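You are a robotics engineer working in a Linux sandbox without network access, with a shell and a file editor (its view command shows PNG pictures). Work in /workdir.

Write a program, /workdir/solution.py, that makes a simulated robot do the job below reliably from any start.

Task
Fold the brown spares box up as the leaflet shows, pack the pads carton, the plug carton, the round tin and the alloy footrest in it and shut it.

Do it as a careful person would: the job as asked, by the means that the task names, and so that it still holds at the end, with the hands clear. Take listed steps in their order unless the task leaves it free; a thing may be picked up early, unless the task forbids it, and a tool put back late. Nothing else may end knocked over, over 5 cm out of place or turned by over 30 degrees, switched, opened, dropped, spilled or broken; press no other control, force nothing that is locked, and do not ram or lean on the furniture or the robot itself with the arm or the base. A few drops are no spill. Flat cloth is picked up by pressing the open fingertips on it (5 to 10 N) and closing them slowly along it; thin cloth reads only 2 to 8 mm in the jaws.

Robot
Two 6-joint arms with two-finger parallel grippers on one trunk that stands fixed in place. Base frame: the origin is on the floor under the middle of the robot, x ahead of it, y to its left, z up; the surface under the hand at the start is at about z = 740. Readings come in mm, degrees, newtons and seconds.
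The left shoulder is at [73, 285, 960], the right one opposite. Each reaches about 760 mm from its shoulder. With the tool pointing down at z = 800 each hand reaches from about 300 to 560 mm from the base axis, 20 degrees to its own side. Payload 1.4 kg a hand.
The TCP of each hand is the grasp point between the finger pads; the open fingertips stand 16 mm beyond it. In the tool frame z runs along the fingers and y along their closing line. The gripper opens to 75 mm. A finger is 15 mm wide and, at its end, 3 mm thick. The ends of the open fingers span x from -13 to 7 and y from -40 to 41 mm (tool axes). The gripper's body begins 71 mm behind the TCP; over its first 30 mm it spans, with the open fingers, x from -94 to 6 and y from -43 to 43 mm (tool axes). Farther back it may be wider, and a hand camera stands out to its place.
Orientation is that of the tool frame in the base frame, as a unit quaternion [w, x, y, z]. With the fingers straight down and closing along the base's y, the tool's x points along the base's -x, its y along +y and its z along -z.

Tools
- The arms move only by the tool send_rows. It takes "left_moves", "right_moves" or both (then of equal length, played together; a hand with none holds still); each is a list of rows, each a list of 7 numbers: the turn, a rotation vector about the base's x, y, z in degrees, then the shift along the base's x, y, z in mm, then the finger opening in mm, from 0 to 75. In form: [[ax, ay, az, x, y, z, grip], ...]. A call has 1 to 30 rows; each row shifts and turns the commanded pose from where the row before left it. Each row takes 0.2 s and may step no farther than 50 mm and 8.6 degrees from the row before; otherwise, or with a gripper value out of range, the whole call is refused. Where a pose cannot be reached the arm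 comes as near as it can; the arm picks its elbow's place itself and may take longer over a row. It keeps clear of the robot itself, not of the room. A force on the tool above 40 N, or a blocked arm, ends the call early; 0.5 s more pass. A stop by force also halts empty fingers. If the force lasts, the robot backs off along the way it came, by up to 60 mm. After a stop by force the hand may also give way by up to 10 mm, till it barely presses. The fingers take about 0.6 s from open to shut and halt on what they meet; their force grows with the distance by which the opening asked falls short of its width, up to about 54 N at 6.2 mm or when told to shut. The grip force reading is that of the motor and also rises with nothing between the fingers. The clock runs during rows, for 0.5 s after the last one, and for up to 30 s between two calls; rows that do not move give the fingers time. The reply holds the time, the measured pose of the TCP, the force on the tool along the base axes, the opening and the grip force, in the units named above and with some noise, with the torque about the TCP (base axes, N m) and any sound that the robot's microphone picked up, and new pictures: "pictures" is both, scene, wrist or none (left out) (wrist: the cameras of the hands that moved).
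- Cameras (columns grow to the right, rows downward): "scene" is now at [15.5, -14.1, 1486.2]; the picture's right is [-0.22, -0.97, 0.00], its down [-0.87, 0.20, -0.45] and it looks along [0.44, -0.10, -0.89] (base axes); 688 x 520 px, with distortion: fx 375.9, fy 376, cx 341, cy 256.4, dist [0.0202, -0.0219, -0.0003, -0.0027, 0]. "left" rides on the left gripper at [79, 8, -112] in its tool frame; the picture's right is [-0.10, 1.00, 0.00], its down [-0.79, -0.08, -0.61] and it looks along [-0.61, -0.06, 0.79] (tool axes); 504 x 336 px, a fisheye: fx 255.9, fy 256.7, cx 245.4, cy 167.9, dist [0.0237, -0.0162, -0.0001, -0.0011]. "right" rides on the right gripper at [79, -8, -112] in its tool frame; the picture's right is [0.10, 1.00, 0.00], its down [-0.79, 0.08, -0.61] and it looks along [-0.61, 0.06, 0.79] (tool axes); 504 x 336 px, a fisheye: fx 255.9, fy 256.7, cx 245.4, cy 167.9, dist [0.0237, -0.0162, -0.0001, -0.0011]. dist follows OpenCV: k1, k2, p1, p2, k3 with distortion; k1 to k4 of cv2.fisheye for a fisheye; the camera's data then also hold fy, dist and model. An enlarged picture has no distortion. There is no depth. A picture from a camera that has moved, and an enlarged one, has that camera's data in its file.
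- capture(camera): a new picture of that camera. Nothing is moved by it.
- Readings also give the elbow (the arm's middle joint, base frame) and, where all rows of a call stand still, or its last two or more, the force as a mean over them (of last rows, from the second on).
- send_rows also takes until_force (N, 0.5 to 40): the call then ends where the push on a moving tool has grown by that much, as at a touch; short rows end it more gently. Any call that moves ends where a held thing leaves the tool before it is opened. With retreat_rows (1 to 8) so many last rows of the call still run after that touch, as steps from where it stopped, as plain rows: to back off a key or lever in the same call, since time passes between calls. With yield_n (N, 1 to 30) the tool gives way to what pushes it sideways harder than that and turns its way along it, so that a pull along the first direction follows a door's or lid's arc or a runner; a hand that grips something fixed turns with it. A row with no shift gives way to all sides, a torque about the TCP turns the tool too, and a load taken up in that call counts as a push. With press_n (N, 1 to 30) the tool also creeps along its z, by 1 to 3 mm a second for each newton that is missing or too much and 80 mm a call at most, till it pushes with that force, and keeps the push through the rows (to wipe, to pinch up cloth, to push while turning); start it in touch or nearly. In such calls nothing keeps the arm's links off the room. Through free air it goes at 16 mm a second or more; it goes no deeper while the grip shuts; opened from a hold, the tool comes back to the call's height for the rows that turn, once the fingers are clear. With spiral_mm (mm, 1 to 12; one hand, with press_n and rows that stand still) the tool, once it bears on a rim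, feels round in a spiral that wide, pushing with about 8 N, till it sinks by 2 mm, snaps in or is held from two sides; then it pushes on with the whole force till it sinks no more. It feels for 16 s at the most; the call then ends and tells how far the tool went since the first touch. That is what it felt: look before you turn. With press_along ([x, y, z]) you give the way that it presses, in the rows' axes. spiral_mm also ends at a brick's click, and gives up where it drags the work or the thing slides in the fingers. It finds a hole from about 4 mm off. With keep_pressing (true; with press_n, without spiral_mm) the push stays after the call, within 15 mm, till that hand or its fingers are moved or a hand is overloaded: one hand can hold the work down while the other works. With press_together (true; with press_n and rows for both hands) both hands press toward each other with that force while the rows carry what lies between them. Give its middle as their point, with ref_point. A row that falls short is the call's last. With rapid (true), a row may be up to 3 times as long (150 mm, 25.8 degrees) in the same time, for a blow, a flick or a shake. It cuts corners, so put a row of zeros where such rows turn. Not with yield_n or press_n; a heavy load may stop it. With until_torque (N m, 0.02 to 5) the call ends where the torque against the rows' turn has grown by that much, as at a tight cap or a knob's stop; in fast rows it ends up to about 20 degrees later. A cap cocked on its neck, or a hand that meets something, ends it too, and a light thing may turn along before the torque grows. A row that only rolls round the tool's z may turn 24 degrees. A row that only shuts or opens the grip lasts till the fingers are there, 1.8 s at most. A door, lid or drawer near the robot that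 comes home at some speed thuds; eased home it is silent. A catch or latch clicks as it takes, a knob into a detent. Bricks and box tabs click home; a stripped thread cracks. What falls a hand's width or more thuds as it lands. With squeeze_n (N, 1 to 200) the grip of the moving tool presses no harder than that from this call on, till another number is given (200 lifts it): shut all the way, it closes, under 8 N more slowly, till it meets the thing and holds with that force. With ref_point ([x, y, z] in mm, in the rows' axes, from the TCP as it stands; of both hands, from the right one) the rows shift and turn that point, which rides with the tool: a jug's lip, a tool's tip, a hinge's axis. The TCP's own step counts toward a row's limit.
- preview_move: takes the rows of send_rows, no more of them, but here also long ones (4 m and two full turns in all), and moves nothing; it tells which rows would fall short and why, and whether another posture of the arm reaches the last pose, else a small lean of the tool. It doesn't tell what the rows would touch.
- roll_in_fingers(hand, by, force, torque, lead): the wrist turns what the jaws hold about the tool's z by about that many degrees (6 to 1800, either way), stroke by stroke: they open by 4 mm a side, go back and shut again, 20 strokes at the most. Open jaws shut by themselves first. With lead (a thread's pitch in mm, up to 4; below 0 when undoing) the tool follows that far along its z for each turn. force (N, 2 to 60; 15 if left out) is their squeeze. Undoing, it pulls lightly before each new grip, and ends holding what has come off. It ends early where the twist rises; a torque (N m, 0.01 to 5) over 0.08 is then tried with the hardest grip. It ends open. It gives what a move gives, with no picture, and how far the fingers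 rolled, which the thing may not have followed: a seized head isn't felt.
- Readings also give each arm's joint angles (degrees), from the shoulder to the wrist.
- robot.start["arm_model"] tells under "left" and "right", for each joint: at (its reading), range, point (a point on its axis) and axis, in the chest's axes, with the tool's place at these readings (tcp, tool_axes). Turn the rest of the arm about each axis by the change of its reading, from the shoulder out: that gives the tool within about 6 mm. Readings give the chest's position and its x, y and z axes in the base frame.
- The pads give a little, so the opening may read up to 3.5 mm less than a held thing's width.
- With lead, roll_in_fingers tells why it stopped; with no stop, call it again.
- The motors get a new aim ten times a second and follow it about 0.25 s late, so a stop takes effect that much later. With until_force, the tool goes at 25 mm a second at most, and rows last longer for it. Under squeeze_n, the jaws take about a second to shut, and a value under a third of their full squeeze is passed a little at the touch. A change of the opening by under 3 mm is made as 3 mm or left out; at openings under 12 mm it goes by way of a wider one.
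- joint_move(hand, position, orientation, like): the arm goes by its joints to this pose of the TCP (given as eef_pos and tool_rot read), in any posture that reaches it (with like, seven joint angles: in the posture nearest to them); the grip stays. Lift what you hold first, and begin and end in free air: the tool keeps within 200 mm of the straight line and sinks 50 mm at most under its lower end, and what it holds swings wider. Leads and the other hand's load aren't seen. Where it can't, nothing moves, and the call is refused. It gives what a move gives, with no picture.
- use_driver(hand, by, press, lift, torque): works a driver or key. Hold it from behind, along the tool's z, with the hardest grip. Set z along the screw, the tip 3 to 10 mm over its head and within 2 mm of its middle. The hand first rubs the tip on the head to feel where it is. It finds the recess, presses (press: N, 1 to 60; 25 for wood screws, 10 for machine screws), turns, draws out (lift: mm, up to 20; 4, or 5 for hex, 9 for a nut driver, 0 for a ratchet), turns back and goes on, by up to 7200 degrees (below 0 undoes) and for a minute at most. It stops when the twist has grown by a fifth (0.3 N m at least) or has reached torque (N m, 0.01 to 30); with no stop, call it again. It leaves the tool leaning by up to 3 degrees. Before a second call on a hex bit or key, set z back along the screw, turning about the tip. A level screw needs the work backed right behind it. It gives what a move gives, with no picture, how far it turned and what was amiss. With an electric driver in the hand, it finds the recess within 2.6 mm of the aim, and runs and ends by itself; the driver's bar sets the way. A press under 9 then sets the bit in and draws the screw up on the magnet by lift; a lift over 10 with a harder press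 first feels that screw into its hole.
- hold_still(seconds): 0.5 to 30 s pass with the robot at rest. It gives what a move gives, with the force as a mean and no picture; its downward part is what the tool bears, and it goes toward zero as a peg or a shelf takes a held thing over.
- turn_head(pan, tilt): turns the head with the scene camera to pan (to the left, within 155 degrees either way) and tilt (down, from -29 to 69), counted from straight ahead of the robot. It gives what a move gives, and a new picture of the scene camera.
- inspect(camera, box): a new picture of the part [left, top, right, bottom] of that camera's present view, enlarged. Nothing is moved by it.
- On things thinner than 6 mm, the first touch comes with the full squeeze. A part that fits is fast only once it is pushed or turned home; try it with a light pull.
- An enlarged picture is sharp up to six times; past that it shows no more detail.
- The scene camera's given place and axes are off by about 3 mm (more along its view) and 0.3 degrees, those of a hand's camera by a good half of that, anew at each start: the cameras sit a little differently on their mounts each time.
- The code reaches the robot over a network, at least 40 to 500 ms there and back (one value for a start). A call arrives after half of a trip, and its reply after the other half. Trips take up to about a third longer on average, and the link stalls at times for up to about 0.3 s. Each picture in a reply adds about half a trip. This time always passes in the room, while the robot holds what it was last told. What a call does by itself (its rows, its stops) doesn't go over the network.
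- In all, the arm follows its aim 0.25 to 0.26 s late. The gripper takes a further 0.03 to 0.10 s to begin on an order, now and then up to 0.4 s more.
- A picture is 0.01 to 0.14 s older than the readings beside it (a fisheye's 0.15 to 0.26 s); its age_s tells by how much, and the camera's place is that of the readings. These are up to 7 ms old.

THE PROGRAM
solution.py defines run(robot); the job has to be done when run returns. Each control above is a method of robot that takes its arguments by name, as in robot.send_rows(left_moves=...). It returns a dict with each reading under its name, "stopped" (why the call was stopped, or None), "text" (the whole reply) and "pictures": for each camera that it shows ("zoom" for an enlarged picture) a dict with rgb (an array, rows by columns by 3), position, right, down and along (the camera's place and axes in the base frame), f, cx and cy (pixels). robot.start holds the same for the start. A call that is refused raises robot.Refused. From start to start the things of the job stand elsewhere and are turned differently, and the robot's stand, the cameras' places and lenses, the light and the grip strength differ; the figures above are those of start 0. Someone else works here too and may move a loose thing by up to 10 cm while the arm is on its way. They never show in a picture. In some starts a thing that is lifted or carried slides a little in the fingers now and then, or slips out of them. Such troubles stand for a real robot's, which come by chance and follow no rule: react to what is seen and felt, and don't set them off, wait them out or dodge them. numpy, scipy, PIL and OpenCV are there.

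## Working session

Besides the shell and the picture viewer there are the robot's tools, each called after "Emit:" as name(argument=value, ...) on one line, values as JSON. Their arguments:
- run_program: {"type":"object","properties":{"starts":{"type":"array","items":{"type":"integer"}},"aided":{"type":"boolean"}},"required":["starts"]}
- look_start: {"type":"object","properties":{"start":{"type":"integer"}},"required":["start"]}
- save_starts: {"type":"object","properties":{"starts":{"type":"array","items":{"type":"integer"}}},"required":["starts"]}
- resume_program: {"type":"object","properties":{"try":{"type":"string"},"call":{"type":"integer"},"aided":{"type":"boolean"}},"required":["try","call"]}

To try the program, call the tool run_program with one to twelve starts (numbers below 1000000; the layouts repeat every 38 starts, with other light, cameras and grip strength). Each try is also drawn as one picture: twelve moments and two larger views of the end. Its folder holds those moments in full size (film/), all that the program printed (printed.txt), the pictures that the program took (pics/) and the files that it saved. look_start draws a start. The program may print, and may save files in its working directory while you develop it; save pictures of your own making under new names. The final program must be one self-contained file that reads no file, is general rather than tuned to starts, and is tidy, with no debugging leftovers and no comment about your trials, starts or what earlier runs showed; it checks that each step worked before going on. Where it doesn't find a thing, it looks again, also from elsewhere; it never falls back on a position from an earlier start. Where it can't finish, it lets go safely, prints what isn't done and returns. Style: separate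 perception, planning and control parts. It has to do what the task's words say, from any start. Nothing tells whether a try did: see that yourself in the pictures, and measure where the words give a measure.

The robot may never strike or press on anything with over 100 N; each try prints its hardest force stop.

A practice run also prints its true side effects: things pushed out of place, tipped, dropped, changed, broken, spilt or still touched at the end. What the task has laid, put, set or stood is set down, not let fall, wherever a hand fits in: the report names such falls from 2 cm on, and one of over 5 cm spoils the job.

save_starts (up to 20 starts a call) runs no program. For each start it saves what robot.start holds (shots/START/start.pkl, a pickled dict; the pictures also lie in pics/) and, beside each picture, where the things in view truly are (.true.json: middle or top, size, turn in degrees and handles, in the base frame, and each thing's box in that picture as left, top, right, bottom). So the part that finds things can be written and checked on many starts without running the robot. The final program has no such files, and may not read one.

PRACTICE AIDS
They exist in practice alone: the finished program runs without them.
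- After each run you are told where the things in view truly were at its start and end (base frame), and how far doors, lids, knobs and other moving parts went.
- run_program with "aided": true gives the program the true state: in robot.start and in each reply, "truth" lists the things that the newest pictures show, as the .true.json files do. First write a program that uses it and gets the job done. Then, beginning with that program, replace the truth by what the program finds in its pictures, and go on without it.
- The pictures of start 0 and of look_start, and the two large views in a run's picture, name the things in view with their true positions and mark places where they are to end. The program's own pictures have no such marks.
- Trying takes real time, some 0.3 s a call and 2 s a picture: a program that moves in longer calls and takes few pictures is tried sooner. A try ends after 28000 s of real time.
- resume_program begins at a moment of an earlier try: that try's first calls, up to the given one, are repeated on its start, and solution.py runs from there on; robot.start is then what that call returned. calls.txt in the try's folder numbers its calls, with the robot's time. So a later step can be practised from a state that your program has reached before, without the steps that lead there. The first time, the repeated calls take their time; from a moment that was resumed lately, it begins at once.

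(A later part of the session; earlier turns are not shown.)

Emit:
run_program(starts=[150,151,152,153,154,155,156,157,172,185])

```text
start 150: the program ran to its end; ended at 1950 s after 781 calls; force stops 0; side effects: none; picture: runs/073_start150/film.png
truly, at the start (base frame, mm): brown spares box middle [365.0, 196.0, 741.0], turned -33.0 degrees; pads carton middle [502.0, -96.0, 750.0], turned -180.0 degrees; brown spares box inside top [366.0, 198.0, 743.0], turned -33.0 degrees; plug carton middle [351.0, -197.0, 750.0], turned 45.0 degrees; round tin middle [512.0, -172.0, 750.0], turned 93.0 degrees; alloy footrest middle [618.0, 22.0, 750.0], turned -85.0 degrees; brown spares box front wall middle [303.0, 102.0, 741.0], turned to -0.0 degrees (shut 90.0, open 0.0); brown spares box left front ear middle [205.0, 167.0, 741.0], turned to -0.0 degrees (shut 90.0, open 0.0); brown spares box wall top middle [287.0, 77.0, 741.0], turned to -0.0 degrees (shut 90.0, open 0.0); brown spares box left side middle [267.0, 261.0, 741.0], turned to 0.0 degrees (shut 90.0, open 0.0); brown spares box inner wall middle [270.0, 52.0, 741.0], turned to -0.0 degrees (shut 90.0, open 0.0); brown spares box right front ear middle [402.0, 37.0, 741.0], turned to -0.0 degrees (shut 90.0, open 0.0); brown spares box right side middle [464.0, 131.0, 741.0], turned to 0.0 degrees (shut 90.0, open 0.0); brown spares box back wall middle [428.0, 291.0, 741.0], turned to -0.0 degrees (shut 90.0, open 0.0); brown spares box left back ear middle [329.0, 355.0, 741.0], turned to 0.0 degrees (shut 90.0, open 0.0); brown spares box right back ear middle [526.0, 225.0, 741.0], turned to 0.0 degrees (shut 90.0, open 0.0)
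truly, at the end (base frame, mm): brown spares box middle [389.0, -87.0, 741.0], turned -4.0 degrees; pads carton middle [389.0, -49.0, 753.0], turned -94.0 degrees; brown spares box inside top [389.0, -85.0, 743.0], turned -4.0 degrees; plug carton middle [440.0, -88.0, 753.0], turned 86.0 degrees; round tin middle [384.0, -127.0, 753.0], turned 179.0 degrees; alloy footrest middle [333.0, -79.0, 753.0], turned 87.0 degrees; brown spares box wall top middle [384.0, -170.0, 795.0], turned to 85.9 degrees (shut 90.0, open 0.0); brown spares box front wall middle [383.0, -174.0, 768.0], turned to 89.5 degrees (shut 90.0, open 0.0); brown spares box inner wall middle [384.0, -167.0, 769.0], turned to 93.3 degrees (shut 90.0, open 0.0); brown spares box lid flap middle [384.0, -162.0, 770.0], turned to 87.0 degrees (shut 90.0, open 0.0)
truly, parts that move: brown spares box front wall turns from 90 (shut) to 0 (open) degrees: -0 at the start, -0.6 to 90.6 on the way, 89.5 at the end; brown spares box left front ear turns from 90 (shut) to 0 (open) degrees: -0 at the start, -16.8 to 164.9 on the way, 89.6 at the end; brown spares box wall top turns from 90 (shut) to 0 (open) degrees: -0 at the start, -0.5 to 88.4 on the way, 85.9 at the end; brown spares box left side turns from 90 (shut) to 0 (open) degrees: 0 at the start, 0 to 144.7 on the way, 89.7 at the end; brown spares box inner wall turns from 90 (shut) to 0 (open) degrees: -0 at the start, -0 to 123.8 on the way, 93.3 at the end; brown spares box right front ear turns from 90 (shut) to 0 (open) degrees: -0 at the start, -25.4 to 161.9 on the way, 89.6 at the end; brown spares box right side turns from 90 (shut) to 0 (open) degrees: 0 at the start, 0 to 147.4 on the way, 89.7 at the end; brown spares box back wall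 turns from 90 (shut) to 0 (open) degrees: -0 at the start, -0.9 to 90.6 on the way, 88.1 at the end
The box is folded, packed and shut.

start 151: the program ran to its end; ended at 1535 s after 638 calls; force stops 4, the hardest at 40 N; side effects: none; picture: runs/073_start151/film.png
truly, at the start (base frame, mm): brown spares box middle [394.0, 43.0, 741.0], turned 27.0 degrees; pads carton middle [384.0, -244.0, 750.0], turned -137.0 degrees; brown spares box inside top [393.0, 45.0, 743.0], turned 27.0 degrees; plug carton middle [500.0, -421.0, 750.0], turned 92.0 degrees; round tin middle [630.0, -289.0, 750.0], turned -161.0 degrees; alloy footrest middle [562.0, -205.0, 750.0], turned 26.0 degrees; brown spares box left side middle [288.0, -9.0, 741.0], turned to 0.0 degrees (shut 90.0, open 0.0); brown spares box left back ear middle [238.0, 91.0, 741.0], turned to 0.0 degrees (shut 90.0, open 0.0); brown spares box back wall middle [343.0, 145.0, 741.0], turned to -0.0 degrees (shut 90.0, open 0.0); brown spares box left front ear middle [339.0, -110.0, 741.0], turned to -0.0 degrees (shut 90.0, open 0.0); brown spares box left lid wing middle [197.0, 196.0, 741.0], turned to 0.0 degrees (shut 90.0, open 0.0); brown spares box front wall middle [445.0, -58.0, 741.0], turned to -0.0 degrees (shut 90.0, open 0.0); brown spares box lid middle [295.0, 241.0, 741.0], turned to -0.0 degrees (shut 90.0, open 0.0); brown spares box wall top middle [458.0, -85.0, 741.0], turned to -0.0 degrees (shut 90.0, open 0.0); brown spares box right side middle [500.0, 96.0, 741.0], turned to -0.0 degrees (shut 90.0, open 0.0); brown spares box right back ear middle [449.0, 197.0, 741.0], turned to 0.0 degrees (shut 90.0, open 0.0)
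truly, at the end (base frame, mm): brown spares box middle [379.0, -87.0, 741.0], turned -10.0 degrees; pads carton middle [384.0, -54.0, 753.0], turned 79.0 degrees; brown spares box inside top [380.0, -86.0, 743.0], turned -10.0 degrees; round tin middle [368.0, -127.0, 753.0], turned 115.0 degrees; alloy footrest middle [325.0, -76.0, 753.0], turned 79.0 degrees; brown spares box wall top middle [365.0, -170.0, 795.0], turned to 89.6 degrees (shut 90.0, open 0.0); brown spares box front wall middle [364.0, -173.0, 768.0], turned to 89.5 degrees (shut 90.0, open 0.0); brown spares box inner wall middle [366.0, -166.0, 768.0], turned to 89.6 degrees (shut 90.0, open 0.0); brown spares box lid flap middle [366.0, -161.0, 766.0], turned to 85.2 degrees (shut 90.0, open 0.0)
truly, parts that move: brown spares box left side turns from 90 (shut) to 0 (open) degrees: 0 at the start, 0 to 145 on the way, 89.7 at the end; brown spares box left back ear turns from 90 (shut) to 0 (open) degrees: 0 at the start, -17.5 to 172.1 on the way, 89.6 at the end; brown spares box back wall turns from 90 (shut) to 0 (open) degrees: -0 at the start, -1.3 to 90.5 on the way, 87.8 at the end; brown spares box left front ear turns from 90 (shut) to 0 (open) degrees: -0 at the start, -17.4 to 164.4 on the way, 89.6 at the end; brown spares box left lid wing turns from 90 (shut) to 0 (open) degrees: 0 at the start, 0 to 172 on the way, 94.4 at the end; brown spares box front wall turns from 90 (shut) to 0 (open) degrees: -0 at the start, -0.6 to 90.7 on the way, 89.5 at the end; brown spares box lid turns from 90 (shut) to 0 (open) degrees: -0 at the start, -0.7 to 94.6 on the way, 94.5 at the end; brown spares box wall top turns from 90 (shut) to 0 (open) degrees: -0 at the start, -0.7 to 91.7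 on the way, 89.6 at the end
Trouble: the front wall does not stay up
The box is folded, packed and shut.

start 152: the program ran to its end; ended at 1877 s after 722 calls; force stops 0; side effects: none; picture: runs/073_start152/film.png
truly, at the start (base frame, mm): brown spares box middle [319.0, 23.0, 741.0], turned 41.0 degrees; pads carton middle [398.0, -225.0, 750.0], turned 61.0 degrees; brown spares box inside top [318.0, 25.0, 743.0], turned 41.0 degrees; plug carton middle [610.0, -132.0, 750.0], turned 32.0 degrees; round tin middle [360.0, -388.0, 750.0], turned -67.0 degrees; alloy footrest middle [300.0, -242.0, 750.0], turned -61.0 degrees; brown spares box left front ear middle [302.0, -139.0, 741.0], turned to -0.0 degrees (shut 90.0, open 0.0); brown spares box back wall middle [245.0, 109.0, 741.0], turned to -0.0 degrees (shut 90.0, open 0.0); brown spares box left side middle [229.0, -53.0, 741.0], turned to 0.0 degrees (shut 90.0, open 0.0); brown spares box left back ear middle [156.0, 32.0, 741.0], turned to 0.0 degrees (shut 90.0, open 0.0); brown spares box inner wall middle [431.0, -108.0, 741.0], turned to -0.0 degrees (shut 90.0, open 0.0); brown spares box wall top middle [412.0, -86.0, 741.0], turned to -0.0 degrees (shut 90.0, open 0.0); brown spares box front wall middle [392.0, -63.0, 741.0], turned to -0.0 degrees (shut 90.0, open 0.0); brown spares box right side middle [409.0, 100.0, 741.0], turned to -0.0 degrees (shut 90.0, open 0.0); brown spares box right back ear middle [335.0, 186.0, 741.0], turned to 0.0 degrees (shut 90.0, open 0.0); brown spares box lid middle [175.0, 192.0, 741.0], turned to -0.0 degrees (shut 90.0, open 0.0)
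truly, at the end (base frame, mm): brown spares box middle [387.0, -85.0, 741.0], turned -1.0 degrees; pads carton middle [386.0, -51.0, 753.0], turned 88.0 degrees; brown spares box inside top [387.0, -83.0, 743.0], turned -1.0 degrees; plug carton middle [438.0, -82.0, 753.0], turned -91.0 degrees; round tin middle [384.0, -123.0, 753.0], turned -28.0 degrees; alloy footrest middle [332.0, -82.0, 753.0], turned 88.0 degrees; brown spares box wall top middle [385.0, -168.0, 795.0], turned to 87.4 degrees (shut 90.0, open 0.0); brown spares box front wall middle [385.0, -171.0, 768.0], turned to 89.5 degrees (shut 90.0, open 0.0); brown spares box inner wall middle [385.0, -164.0, 769.0], turned to 91.8 degrees (shut 90.0, open 0.0); brown spares box lid flap middle [385.0, -160.0, 768.0], turned to 86.2 degrees (shut 90.0, open 0.0)
truly, parts that move: brown spares box left front ear turns from 90 (shut) to 0 (open) degrees: -0 at the start, -16.7 to 164.9 on the way, 89.6 at the end; brown spares box back wall turns from 90 (shut) to 0 (open) degrees: -0 at the start, -1.2 to 90.6 on the way, 87.8 at the end; brown spares box left side turns from 90 (shut) to 0 (open) degrees: 0 at the start, 0 to 144.6 on the way, 89.6 at the end; brown spares box left back ear turns from 90 (shut) to 0 (open) degrees: 0 at the start, -16.9 to 172.1 on the way, 91 at the end; brown spares box inner wall turns from 90 (shut) to 0 (open) degrees: -0 at the start, -0 to 125 on the way, 91.8 at the end; brown spares box wall top turns from 90 (shut) to 0 (open) degrees: -0 at the start, -0.5 to 89.7 on the way, 87.4 at the end; brown spares box front wall turns from 90 (shut) to 0 (open) degrees: -0 at the start, -0.6 to 90.6 on the way, 89.5 at the end; brown spares box right side turns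 from 90 (shut) to 0 (open) degrees: -0 at the start, -0 to 147.9 on the way, 89.7 at the end
The box is folded, packed and shut.

start 153: the program ran to its end; ended at 1482 s after 622 calls; force stops 0; side effects: none; picture: runs/073_start153/film.png
truly, at the start (base frame, mm): brown spares box middle [373.0, 203.0, 741.0], turned -22.0 degrees; pads carton middle [283.0, -154.0, 750.0], turned -109.0 degrees; brown spares box inside top [373.0, 205.0, 743.0], turned -22.0 degrees; plug carton middle [363.0, -99.0, 750.0], turned 102.0 degrees; round tin middle [488.0, -113.0, 750.0], turned -23.0 degrees; alloy footrest middle [423.0, -63.0, 750.0], turned -99.0 degrees; brown spares box inner wall middle [308.0, 43.0, 741.0], turned to -0.0 degrees (shut 90.0, open 0.0); brown spares box wall top middle [319.0, 71.0, 741.0], turned to -0.0 degrees (shut 90.0, open 0.0); brown spares box front wall middle [330.0, 98.0, 741.0], turned to -0.0 degrees (shut 90.0, open 0.0); brown spares box left front ear middle [221.0, 143.0, 741.0], turned to -0.0 degrees (shut 90.0, open 0.0); brown spares box right front ear middle [440.0, 55.0, 741.0], turned to -0.0 degrees (shut 90.0, open 0.0); brown spares box left side middle [263.0, 248.0, 741.0], turned to 0.0 degrees (shut 90.0, open 0.0); brown spares box right side middle [482.0, 159.0, 741.0], turned to 0.0 degrees (shut 90.0, open 0.0); brown spares box back wall middle [415.0, 308.0, 741.0], turned to -0.0 degrees (shut 90.0, open 0.0); brown spares box left back ear middle [305.0, 352.0, 741.0], turned to 0.0 degrees (shut 90.0, open 0.0); brown spares box right back ear middle [524.0, 264.0, 741.0], turned to 0.0 degrees (shut 90.0, open 0.0)
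truly, at the end (base frame, mm): brown spares box middle [392.0, -84.0, 741.0], turned 2.0 degrees; pads carton middle [388.0, -51.0, 753.0], turned 91.0 degrees; brown spares box inside top [392.0, -82.0, 743.0], turned 2.0 degrees; plug carton middle [441.0, -77.0, 753.0], turned 92.0 degrees; round tin middle [387.0, -120.0, 753.0], turned 70.0 degrees; alloy footrest middle [334.0, -82.0, 753.0], turned -88.0 degrees; brown spares box wall top middle [396.0, -168.0, 795.0], turned to 87.4 degrees (shut 90.0, open 0.0); brown spares box front wall middle [396.0, -171.0, 768.0], turned to 89.5 degrees (shut 90.0, open 0.0); brown spares box inner wall middle [395.0, -164.0, 769.0], turned to 91.8 degrees (shut 90.0, open 0.0); brown spares box lid flap middle [395.0, -159.0, 768.0], turned to 86.1 degrees (shut 90.0, open 0.0)
truly, parts that move: brown spares box inner wall turns from 90 (shut) to 0 (open) degrees: -0 at the start, -0 to 122.8 on the way, 91.8 at the end; brown spares box wall top turns from 90 (shut) to 0 (open) degrees: -0 at the start, -0.6 to 89.3 on the way, 87.4 at the end; brown spares box front wall turns from 90 (shut) to 0 (open) degrees: -0 at the start, -0.4 to 90.9 on the way, 89.5 at the end; brown spares box left front ear turns from 90 (shut) to 0 (open) degrees: -0 at the start, -17.2 to 164.1 on the way, 89.6 at the end; brown spares box right front ear turns from 90 (shut) to 0 (open) degrees: -0 at the start, -25.1 to 158.5 on the way, 89.6 at the end; brown spares box left side turns from 90 (shut) to 0 (open) degrees: 0 at the start, 0 to 144.9 on the way, 89.6 at the end; brown spares box right side turns from 90 (shut) to 0 (open) degrees: 0 at the start, 0 to 147.2 on the way, 89.6 at the end; brown spares box back wall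 turns from 90 (shut) to 0 (open) degrees: -0 at the start, -1.4 to 90.5 on the way, 87.9 at the end
Trouble: the right arm was stopped on its way
The box is folded, packed and shut.

start 154: the program ran to its end; ended at 1693 s after 629 calls; force stops 1, the hardest at 40 N; side effects: none; picture: runs/073_start154/film.png
truly, at the start (base frame, mm): brown spares box middle [412.0, 230.0, 741.0], turned -13.0 degrees; pads carton middle [392.0, -27.0, 750.0], turned -28.0 degrees; brown spares box inside top [412.0, 232.0, 743.0], turned -13.0 degrees; plug carton middle [526.0, -2.0, 750.0], turned -23.0 degrees; round tin middle [454.0, -194.0, 750.0], turned -25.0 degrees; alloy footrest middle [276.0, -83.0, 750.0], turned -11.0 degrees; brown spares box left side middle [297.0, 257.0, 741.0], turned to 0.0 degrees (shut 90.0, open 0.0); brown spares box left front ear middle [271.0, 148.0, 741.0], turned to -0.0 degrees (shut 90.0, open 0.0); brown spares box front wall middle [386.0, 120.0, 741.0], turned to -0.0 degrees (shut 90.0, open 0.0); brown spares box wall top middle [379.0, 91.0, 741.0], turned to -0.0 degrees (shut 90.0, open 0.0); brown spares box inner wall middle [372.0, 62.0, 741.0], turned to -0.0 degrees (shut 90.0, open 0.0); brown spares box left back ear middle [323.0, 367.0, 741.0], turned to 0.0 degrees (shut 90.0, open 0.0); brown spares box back wall middle [438.0, 340.0, 741.0], turned to -0.0 degrees (shut 90.0, open 0.0); brown spares box right side middle [527.0, 203.0, 741.0], turned to 0.0 degrees (shut 90.0, open 0.0); brown spares box right front ear middle [501.0, 93.0, 741.0], turned to -0.0 degrees (shut 90.0, open 0.0); brown spares box right back ear middle [553.0, 312.0, 741.0], turned to 0.0 degrees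 (shut 90.0, open 0.0)
truly, at the end (base frame, mm): brown spares box middle [383.0, -96.0, 741.0], turned -3.0 degrees; brown spares box inside top [383.0, -94.0, 743.0], turned -3.0 degrees; round tin middle [377.0, -135.0, 753.0], turned 62.0 degrees; alloy footrest middle [327.0, -89.0, 753.0], turned -94.0 degrees; brown spares box wall top middle [378.0, -179.0, 795.0], turned to 86.6 degrees (shut 90.0, open 0.0); brown spares box front wall middle [378.0, -183.0, 768.0], turned to 89.5 degrees (shut 90.0, open 0.0); brown spares box inner wall middle [378.0, -175.0, 769.0], turned to 92.6 degrees (shut 90.0, open 0.0); brown spares box lid flap middle [379.0, -171.0, 772.0], turned to 87.7 degrees (shut 90.0, open 0.0)
truly, parts that move: brown spares box left side turns from 90 (shut) to 0 (open) degrees: 0 at the start, 0 to 145.2 on the way, 89.6 at the end; brown spares box left front ear turns from 90 (shut) to 0 (open) degrees: -0 at the start, -17.5 to 165.1 on the way, 89.6 at the end; brown spares box front wall turns from 90 (shut) to 0 (open) degrees: -0 at the start, -0.5 to 90.6 on the way, 89.5 at the end; brown spares box wall top turns from 90 (shut) to 0 (open) degrees: -0 at the start, -0.5 to 89 on the way, 86.6 at the end; brown spares box inner wall turns from 90 (shut) to 0 (open) degrees: -0 at the start, -0 to 124.6 on the way, 92.6 at the end; brown spares box left back ear turns from 90 (shut) to 0 (open) degrees: 0 at the start, -17.6 to 172 on the way, 93.5 at the end; brown spares box back wall turns from 90 (shut) to 0 (open) degrees: -0 at the start, -0.6 to 90.6 on the way, 88.1 at the end; brown spares box right side turns from 90 (shut) to 0 (open) degrees: 0 at the start, 0 to 147.3 on the way, 89.6 at the end
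The box is folded, packed and shut.

start 155: the program ran to its end; ended at 1614 s after 620 calls; force stops 0; side effects: none; picture: runs/073_start155/film.png
truly, at the start (base frame, mm): brown spares box middle [324.0, 182.0, 741.0], turned 18.0 degrees; pads carton middle [223.0, -91.0, 750.0], turned -31.0 degrees; brown spares box inside top [323.0, 184.0, 743.0], turned 18.0 degrees; plug carton middle [388.0, -351.0, 750.0], turned 80.0 degrees; round tin middle [346.0, -237.0, 750.0], turned -93.0 degrees; alloy footrest middle [509.0, -5.0, 750.0], turned -169.0 degrees; brown spares box front wall middle [358.0, 74.0, 741.0], turned to -0.0 degrees (shut 90.0, open 0.0); brown spares box wall top middle [367.0, 46.0, 741.0], turned to -0.0 degrees (shut 90.0, open 0.0); brown spares box inner wall middle [376.0, 18.0, 741.0], turned to -0.0 degrees (shut 90.0, open 0.0); brown spares box left front ear middle [245.0, 39.0, 741.0], turned to -0.0 degrees (shut 90.0, open 0.0); brown spares box left side middle [211.0, 146.0, 741.0], turned to 0.0 degrees (shut 90.0, open 0.0); brown spares box right front ear middle [470.0, 111.0, 741.0], turned to -0.0 degrees (shut 90.0, open 0.0); brown spares box right side middle [436.0, 218.0, 741.0], turned to 0.0 degrees (shut 90.0, open 0.0); brown spares box back wall middle [289.0, 290.0, 741.0], turned to -0.0 degrees (shut 90.0, open 0.0); brown spares box left back ear middle [177.0, 253.0, 741.0], turned to 0.0 degrees (shut 90.0, open 0.0); brown spares box right back ear middle [402.0, 325.0, 741.0], turned to 0.0 degrees (shut 90.0, open 0.0)
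truly, at the end (base frame, mm): brown spares box middle [392.0, -88.0, 741.0], turned 1.0 degrees; pads carton middle [387.0, -55.0, 753.0], turned -89.0 degrees; brown spares box inside top [392.0, -86.0, 743.0], turned 1.0 degrees; plug carton middle [439.0, -84.0, 753.0], turned 91.0 degrees; round tin middle [386.0, -129.0, 753.0], turned -150.0 degrees; brown spares box wall top middle [393.0, -171.0, 795.0], turned to 86.0 degrees (shut 90.0, open 0.0); brown spares box front wall middle [394.0, -175.0, 768.0], turned to 89.5 degrees (shut 90.0, open 0.0); brown spares box inner wall middle [393.0, -168.0, 769.0], turned to 93.2 degrees (shut 90.0, open 0.0); brown spares box lid flap middle [393.0, -163.0, 771.0], turned to 87.3 degrees (shut 90.0, open 0.0)
truly, parts that move: brown spares box front wall turns from 90 (shut) to 0 (open) degrees: -0 at the start, -0.8 to 90.6 on the way, 89.5 at the end; brown spares box wall top turns from 90 (shut) to 0 (open) degrees: -0 at the start, -0.6 to 88.1 on the way, 86 at the end; brown spares box inner wall turns from 90 (shut) to 0 (open) degrees: -0 at the start, -0 to 124.4 on the way, 93.2 at the end; brown spares box left front ear turns from 90 (shut) to 0 (open) degrees: -0 at the start, -18.2 to 165 on the way, 89.6 at the end; brown spares box left side turns from 90 (shut) to 0 (open) degrees: 0 at the start, 0 to 145.2 on the way, 89.5 at the end; brown spares box right front ear turns from 90 (shut) to 0 (open) degrees: -0 at the start, -27 to 161.3 on the way, 89.6 at the end; brown spares box right side turns from 90 (shut) to 0 (open) degrees: 0 at the start, 0 to 147.6 on the way, 89.5 at the end; brown spares box back wall turns from 90 (shut) to 0 (open) degrees: -0 at the start, -1.6 to 90.6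 on the way, 87.9 at the end
The box is folded, packed and shut.

start 156: the program ran to its end; ended at 1922 s after 723 calls; force stops 2, the hardest at 40 N; side effects: none; picture: runs/073_start156/film.png
truly, at the start (base frame, mm): brown spares box middle [346.0, 110.0, 741.0], turned -25.0 degrees; pads carton middle [343.0, -184.0, 750.0], turned 161.0 degrees; brown spares box inside top [347.0, 112.0, 743.0], turned -25.0 degrees; plug carton middle [558.0, -130.0, 750.0], turned -170.0 degrees; round tin middle [515.0, -6.0, 750.0], turned -16.0 degrees; alloy footrest middle [537.0, -243.0, 750.0], turned 29.0 degrees; brown spares box front wall middle [298.0, 8.0, 741.0], turned to -0.0 degrees (shut 90.0, open 0.0); brown spares box left side middle [239.0, 161.0, 741.0], turned to 0.0 degrees (shut 90.0, open 0.0); brown spares box wall top middle [285.0, -19.0, 741.0], turned to -0.0 degrees (shut 90.0, open 0.0); brown spares box back wall middle [395.0, 212.0, 741.0], turned to -0.0 degrees (shut 90.0, open 0.0); brown spares box left front ear middle [191.0, 59.0, 741.0], turned to -0.0 degrees (shut 90.0, open 0.0); brown spares box right front ear middle [404.0, -42.0, 741.0], turned to -0.0 degrees (shut 90.0, open 0.0); brown spares box right side middle [453.0, 59.0, 741.0], turned to 0.0 degrees (shut 90.0, open 0.0); brown spares box inner wall middle [272.0, -46.0, 741.0], turned to -0.0 degrees (shut 90.0, open 0.0); brown spares box left back ear middle [288.0, 262.0, 741.0], turned to 0.0 degrees (shut 90.0, open 0.0); brown spares box right back ear middle [501.0, 161.0, 741.0], turned to 0.0 degrees (shut 90.0, open 0.0)
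truly, at the end (base frame, mm): brown spares box middle [388.0, -84.0, 741.0], turned -5.0 degrees; pads carton middle [388.0, -52.0, 753.0], turned -96.0 degrees; brown spares box inside top [388.0, -82.0, 743.0], turned -5.0 degrees; plug carton middle [437.0, -81.0, 753.0], turned 84.0 degrees; round tin middle [381.0, -126.0, 753.0], turned -12.0 degrees; alloy footrest middle [331.0, -77.0, 753.0], turned 84.0 degrees; brown spares box wall top middle [380.0, -167.0, 795.0], turned to 85.2 degrees (shut 90.0, open 0.0); brown spares box front wall middle [380.0, -170.0, 768.0], turned to 89.5 degrees (shut 90.0, open 0.0); brown spares box inner wall middle [380.0, -163.0, 769.0], turned to 94.0 degrees (shut 90.0, open 0.0); brown spares box lid flap middle [381.0, -159.0, 771.0], turned to 87.2 degrees (shut 90.0, open 0.0)
truly, parts that move: brown spares box front wall turns from 90 (shut) to 0 (open) degrees: -0 at the start, -0.6 to 91.4 on the way, 89.5 at the end; brown spares box left side turns from 90 (shut) to 0 (open) degrees: 0 at the start, 0 to 144.8 on the way, 89.5 at the end; brown spares box wall top turns from 90 (shut) to 0 (open) degrees: -0 at the start, -0.5 to 87.6 on the way, 85.2 at the end; brown spares box back wall turns from 90 (shut) to 0 (open) degrees: -0 at the start, -0.9 to 90.5 on the way, 87.8 at the end; brown spares box left front ear turns from 90 (shut) to 0 (open) degrees: -0 at the start, -17.3 to 163.7 on the way, 89.6 at the end; brown spares box right front ear turns from 90 (shut) to 0 (open) degrees: -0 at the start, -27.1 to 154.3 on the way, 89.6 at the end; brown spares box right side turns from 90 (shut) to 0 (open) degrees: 0 at the start, 0 to 147.9 on the way, 89.6 at the end; brown spares box inner wall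 turns from 90 (shut) to 0 (open) degrees: -0 at the start, -0 to 123.7 on the way, 94 at the end
Trouble: the bench cannot be cleared
The box is folded, packed and shut.

start 157: the program ran to its end; ended at 1479 s after 596 calls; force stops 0; side effects: none; picture: runs/073_start157/film.png
truly, at the start (base frame, mm): brown spares box middle [340.0, 229.0, 741.0], turned 14.0 degrees; pads carton middle [372.0, -17.0, 750.0], turned -172.0 degrees; brown spares box inside top [339.0, 231.0, 743.0], turned 14.0 degrees; plug carton middle [533.0, -28.0, 750.0], turned 40.0 degrees; round tin middle [299.0, -187.0, 750.0], turned 71.0 degrees; alloy footrest middle [430.0, -141.0, 750.0], turned -157.0 degrees; brown spares box front wall middle [367.0, 119.0, 741.0], turned to -0.0 degrees (shut 90.0, open 0.0); brown spares box wall top middle [374.0, 90.0, 741.0], turned to -0.0 degrees (shut 90.0, open 0.0); brown spares box left side middle [225.0, 201.0, 741.0], turned to 0.0 degrees (shut 90.0, open 0.0); brown spares box right side middle [455.0, 257.0, 741.0], turned to -0.0 degrees (shut 90.0, open 0.0); brown spares box inner wall middle [381.0, 61.0, 741.0], turned to -0.0 degrees (shut 90.0, open 0.0); brown spares box left front ear middle [252.0, 92.0, 741.0], turned to -0.0 degrees (shut 90.0, open 0.0); brown spares box right front ear middle [481.0, 147.0, 741.0], turned to -0.0 degrees (shut 90.0, open 0.0); brown spares box back wall middle [313.0, 339.0, 741.0], turned to -0.0 degrees (shut 90.0, open 0.0); brown spares box left back ear middle [199.0, 310.0, 741.0], turned to 0.0 degrees (shut 90.0, open 0.0); brown spares box right back ear middle [428.0, 366.0, 741.0], turned to 0.0 degrees (shut 90.0, open 0.0)
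truly, at the end (base frame, mm): brown spares box middle [380.0, -83.0, 741.0], turned -5.0 degrees; brown spares box inside top [381.0, -81.0, 743.0], turned -5.0 degrees; round tin middle [373.0, -121.0, 753.0], turned 157.0 degrees; alloy footrest middle [325.0, -73.0, 753.0], turned 85.0 degrees; brown spares box wall top middle [373.0, -166.0, 795.0], turned to 85.5 degrees (shut 90.0, open 0.0); brown spares box front wall middle [373.0, -170.0, 768.0], turned to 89.5 degrees (shut 90.0, open 0.0); brown spares box inner wall middle [373.0, -162.0, 769.0], turned to 93.7 degrees (shut 90.0, open 0.0); brown spares box lid flap middle [374.0, -158.0, 770.0], turned to 87.0 degrees (shut 90.0, open 0.0)
truly, parts that move: brown spares box front wall turns from 90 (shut) to 0 (open) degrees: -0 at the start, -0.6 to 91.1 on the way, 89.5 at the end; brown spares box wall top turns from 90 (shut) to 0 (open) degrees: -0 at the start, -1.1 to 87.5 on the way, 85.5 at the end; brown spares box left side turns from 90 (shut) to 0 (open) degrees: 0 at the start, 0 to 145.3 on the way, 89.6 at the end; brown spares box right side turns from 90 (shut) to 0 (open) degrees: -0 at the start, -0 to 147.5 on the way, 89.7 at the end; brown spares box inner wall turns from 90 (shut) to 0 (open) degrees: -0 at the start, -0 to 124.3 on the way, 93.7 at the end; brown spares box left front ear turns from 90 (shut) to 0 (open) degrees: -0 at the start, -18.2 to 164.6 on the way, 89.6 at the end; brown spares box right front ear turns from 90 (shut) to 0 (open) degrees: -0 at the start, -26.2 to 164.1 on the way, 89.6 at the end; brown spares box back wall turns from 90 (shut) to 0 (open) degrees: -0 at the start, -1.4 to 90.6 on the way, 88 at the end
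The box is folded, packed and shut.

start 172: the program ran to its end; ended at 1484 s after 601 calls; force stops 0; side effects: none; picture: runs/073_start172/film.png
truly, at the start (base frame, mm): brown spares box middle [378.0, 139.0, 741.0], turned -19.0 degrees; pads carton middle [538.0, -170.0, 750.0], turned 41.0 degrees; brown spares box inside top [378.0, 140.0, 743.0], turned -19.0 degrees; plug carton middle [415.0, -238.0, 750.0], turned -10.0 degrees; round tin middle [310.0, -258.0, 750.0], turned -82.0 degrees; alloy footrest middle [254.0, -166.0, 750.0], turned -84.0 degrees; brown spares box front wall middle [342.0, 31.0, 741.0], turned to -0.0 degrees (shut 90.0, open 0.0); brown spares box wall top middle [332.0, 3.0, 741.0], turned to -0.0 degrees (shut 90.0, open 0.0); brown spares box left front ear middle [230.0, 70.0, 741.0], turned to -0.0 degrees (shut 90.0, open 0.0); brown spares box left side middle [266.0, 177.0, 741.0], turned to 0.0 degrees (shut 90.0, open 0.0); brown spares box inner wall middle [323.0, -25.0, 741.0], turned to -0.0 degrees (shut 90.0, open 0.0); brown spares box right front ear middle [454.0, -6.0, 741.0], turned to -0.0 degrees (shut 90.0, open 0.0); brown spares box right side middle [490.0, 101.0, 741.0], turned to 0.0 degrees (shut 90.0, open 0.0); brown spares box back wall middle [414.0, 246.0, 741.0], turned to -0.0 degrees (shut 90.0, open 0.0); brown spares box left back ear middle [302.0, 283.0, 741.0], turned to 0.0 degrees (shut 90.0, open 0.0); brown spares box right back ear middle [526.0, 207.0, 741.0], turned to 0.0 degrees (shut 90.0, open 0.0)
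truly, at the end (base frame, mm): brown spares box middle [386.0, -89.0, 741.0], turned 3.0 degrees; pads carton middle [383.0, -52.0, 753.0], turned 93.0 degrees; brown spares box inside top [386.0, -87.0, 743.0], turned 3.0 degrees; plug carton middle [439.0, -82.0, 753.0], turned -87.0 degrees; round tin middle [386.0, -130.0, 753.0], turned 12.0 degrees; alloy footrest middle [330.0, -90.0, 753.0], turned 93.0 degrees; brown spares box wall top middle [391.0, -172.0, 795.0], turned to 88.2 degrees (shut 90.0, open 0.0); brown spares box front wall middle [391.0, -176.0, 768.0], turned to 89.5 degrees (shut 90.0, open 0.0); brown spares box inner wall middle [390.0, -169.0, 769.0], turned to 91.1 degrees (shut 90.0, open 0.0); brown spares box lid flap middle [390.0, -164.0, 769.0], turned to 86.5 degrees (shut 90.0, open 0.0)
truly, parts that move: brown spares box front wall turns from 90 (shut) to 0 (open) degrees: -0 at the start, -0.7 to 91.1 on the way, 89.5 at the end; brown spares box wall top turns from 90 (shut) to 0 (open) degrees: -0 at the start, -0.5 to 90.3 on the way, 88.2 at the end; brown spares box left front ear turns from 90 (shut) to 0 (open) degrees: -0 at the start, -16.4 to 164.7 on the way, 89.6 at the end; brown spares box left side turns from 90 (shut) to 0 (open) degrees: 0 at the start, 0 to 144.6 on the way, 89.6 at the end; brown spares box inner wall turns from 90 (shut) to 0 (open) degrees: -0 at the start, -0 to 123.7 on the way, 91.1 at the end; brown spares box right front ear turns from 90 (shut) to 0 (open) degrees: -0 at the start, -26.8 to 160.3 on the way, 89.6 at the end; brown spares box right side turns from 90 (shut) to 0 (open) degrees: 0 at the start, 0 to 147.6 on the way, 89.7 at the end; brown spares box back wall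 turns from 90 (shut) to 0 (open) degrees: -0 at the start, -1.6 to 90.6 on the way, 87.9 at the end
The box is folded, packed and shut.

start 185: the program ran to its end; ended at 1828 s after 648 calls; force stops 3, the hardest at 40 N; side effects: none; picture: runs/073_start185/film.png
truly, at the start (base frame, mm): brown spares box middle [506.0, 111.0, 741.0], turned 12.0 degrees; pads carton middle [592.0, -162.0, 750.0], turned -14.0 degrees; brown spares box inside top [505.0, 113.0, 743.0], turned 12.0 degrees; plug carton middle [516.0, -243.0, 750.0], turned -22.0 degrees; round tin middle [399.0, -136.0, 750.0], turned -126.0 degrees; alloy footrest middle [670.0, -284.0, 750.0], turned -36.0 degrees; brown spares box left side middle [390.0, 86.0, 741.0], turned to 0.0 degrees (shut 90.0, open 0.0); brown spares box left back ear middle [366.0, 196.0, 741.0], turned to 0.0 degrees (shut 90.0, open 0.0); brown spares box left front ear middle [414.0, -24.0, 741.0], turned to -0.0 degrees (shut 90.0, open 0.0); brown spares box inner wall middle [542.0, -58.0, 741.0], turned to -0.0 degrees (shut 90.0, open 0.0); brown spares box wall top middle [536.0, -29.0, 741.0], turned to -0.0 degrees (shut 90.0, open 0.0); brown spares box left lid wing middle [353.0, 307.0, 741.0], turned to 0.0 degrees (shut 90.0, open 0.0); brown spares box front wall middle [530.0, 0.0, 741.0], turned to -0.0 degrees (shut 90.0, open 0.0); brown spares box back wall middle [481.0, 222.0, 741.0], turned to -0.0 degrees (shut 90.0, open 0.0); brown spares box lid middle [458.0, 327.0, 741.0], turned to 0.0 degrees (shut 90.0, open 0.0); brown spares box right front ear middle [645.0, 26.0, 741.0], turned to -0.0 degrees (shut 90.0, open 0.0)
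truly, at the end (base frame, mm): brown spares box middle [360.0, -94.0, 741.0], turned -6.0 degrees; pads carton middle [360.0, -61.0, 753.0], turned -97.0 degrees; brown spares box inside top [361.0, -93.0, 743.0], turned -6.0 degrees; round tin middle [351.0, -134.0, 753.0], turned -41.0 degrees; brown spares box wall top middle [352.0, -177.0, 795.0], turned to 86.1 degrees (shut 90.0, open 0.0); brown spares box front wall middle [352.0, -181.0, 768.0], turned to 89.5 degrees (shut 90.0, open 0.0); brown spares box inner wall middle [352.0, -174.0, 769.0], turned to 93.1 degrees (shut 90.0, open 0.0); brown spares box lid flap middle [353.0, -169.0, 771.0], turned to 87.2 degrees (shut 90.0, open 0.0)
truly, parts that move: brown spares box left side turns from 90 (shut) to 0 (open) degrees: 0 at the start, 0 to 144.4 on the way, 89.6 at the end; brown spares box left back ear turns from 90 (shut) to 0 (open) degrees: 0 at the start, -15.8 to 172 on the way, 91.3 at the end; brown spares box left front ear turns from 90 (shut) to 0 (open) degrees: -0 at the start, -15.7 to 164.5 on the way, 89.6 at the end; brown spares box inner wall turns from 90 (shut) to 0 (open) degrees: -0 at the start, -0 to 123.9 on the way, 93.1 at the end; brown spares box wall top turns from 90 (shut) to 0 (open) degrees: -0 at the start, -0.6 to 88.5 on the way, 86.1 at the end; brown spares box left lid wing turns from 90 (shut) to 0 (open) degrees: 0 at the start, 0 to 172 on the way, 95.5 at the end; brown spares box front wall turns from 90 (shut) to 0 (open) degrees: -0 at the start, -0.5 to 90.6 on the way, 89.5 at the end; brown spares box back wall turns from 90 (shut) to 0 (open) degrees: -0 at the start, -1.6 to 90.5 on the way, 87.8 at the end
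The box is folded, packed and shut.
```

```bash
cd /workdir; cmp solution.py runs/073_start150/solution.py && echo same; python3 - <<'E'
import cv2,glob,numpy as np
T=[]
for s in (150,151,152,153,154,155,156,157,172,185):
    d=f'runs/073_start{s}/pics/'; P=sorted(glob.glob(d+'*.png'),key=lambda p:int(p.split('/')[-1].split('_')[0]))
    r=max(i for i,p in enumerate(P) if 'right' in p)
    a=[p for p in P[:r] if 'zoom' in p][-1]; b=[p for p in P if 'zoom' in p][-1]
    t=np.vstack([cv2.resize(cv2.imread(p),(320,240)) for p in (a,b)]); cv2.putText(t,str(s),(5,22),0,.7,(0,255,255),2); T.append(t)
cv2.imwrite('tmp/o.png',np.vstack([np.hstack(T[:5]),np.hstack(T[5:])]))
E
```

```text
same
```

View /workdir/tmp/o.png

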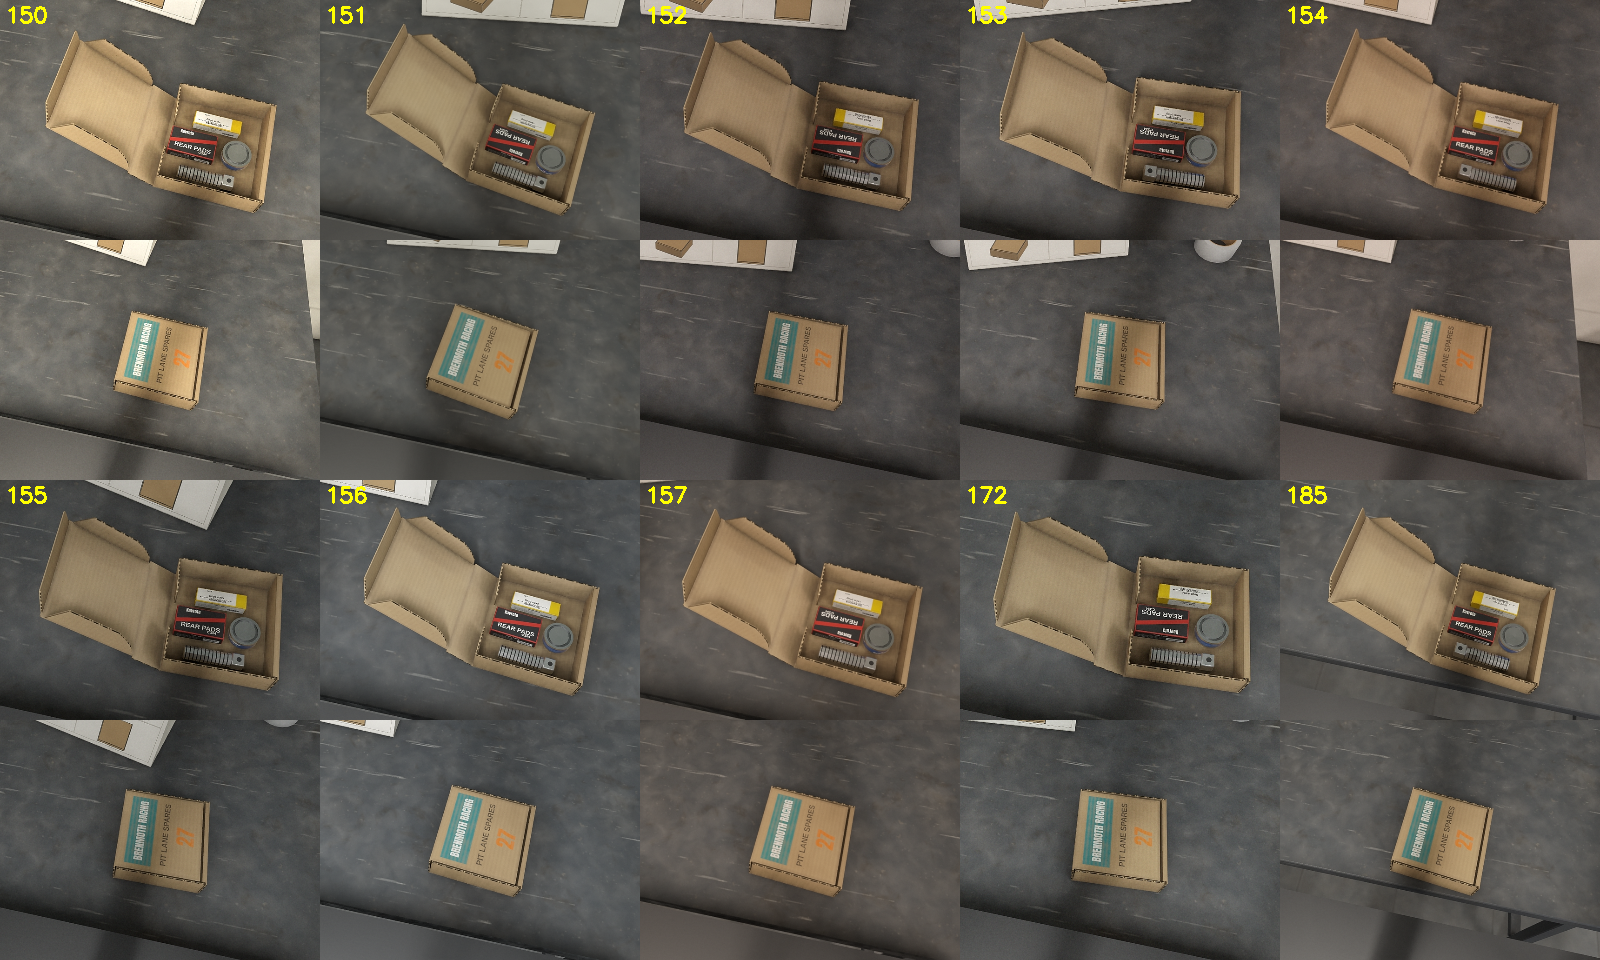

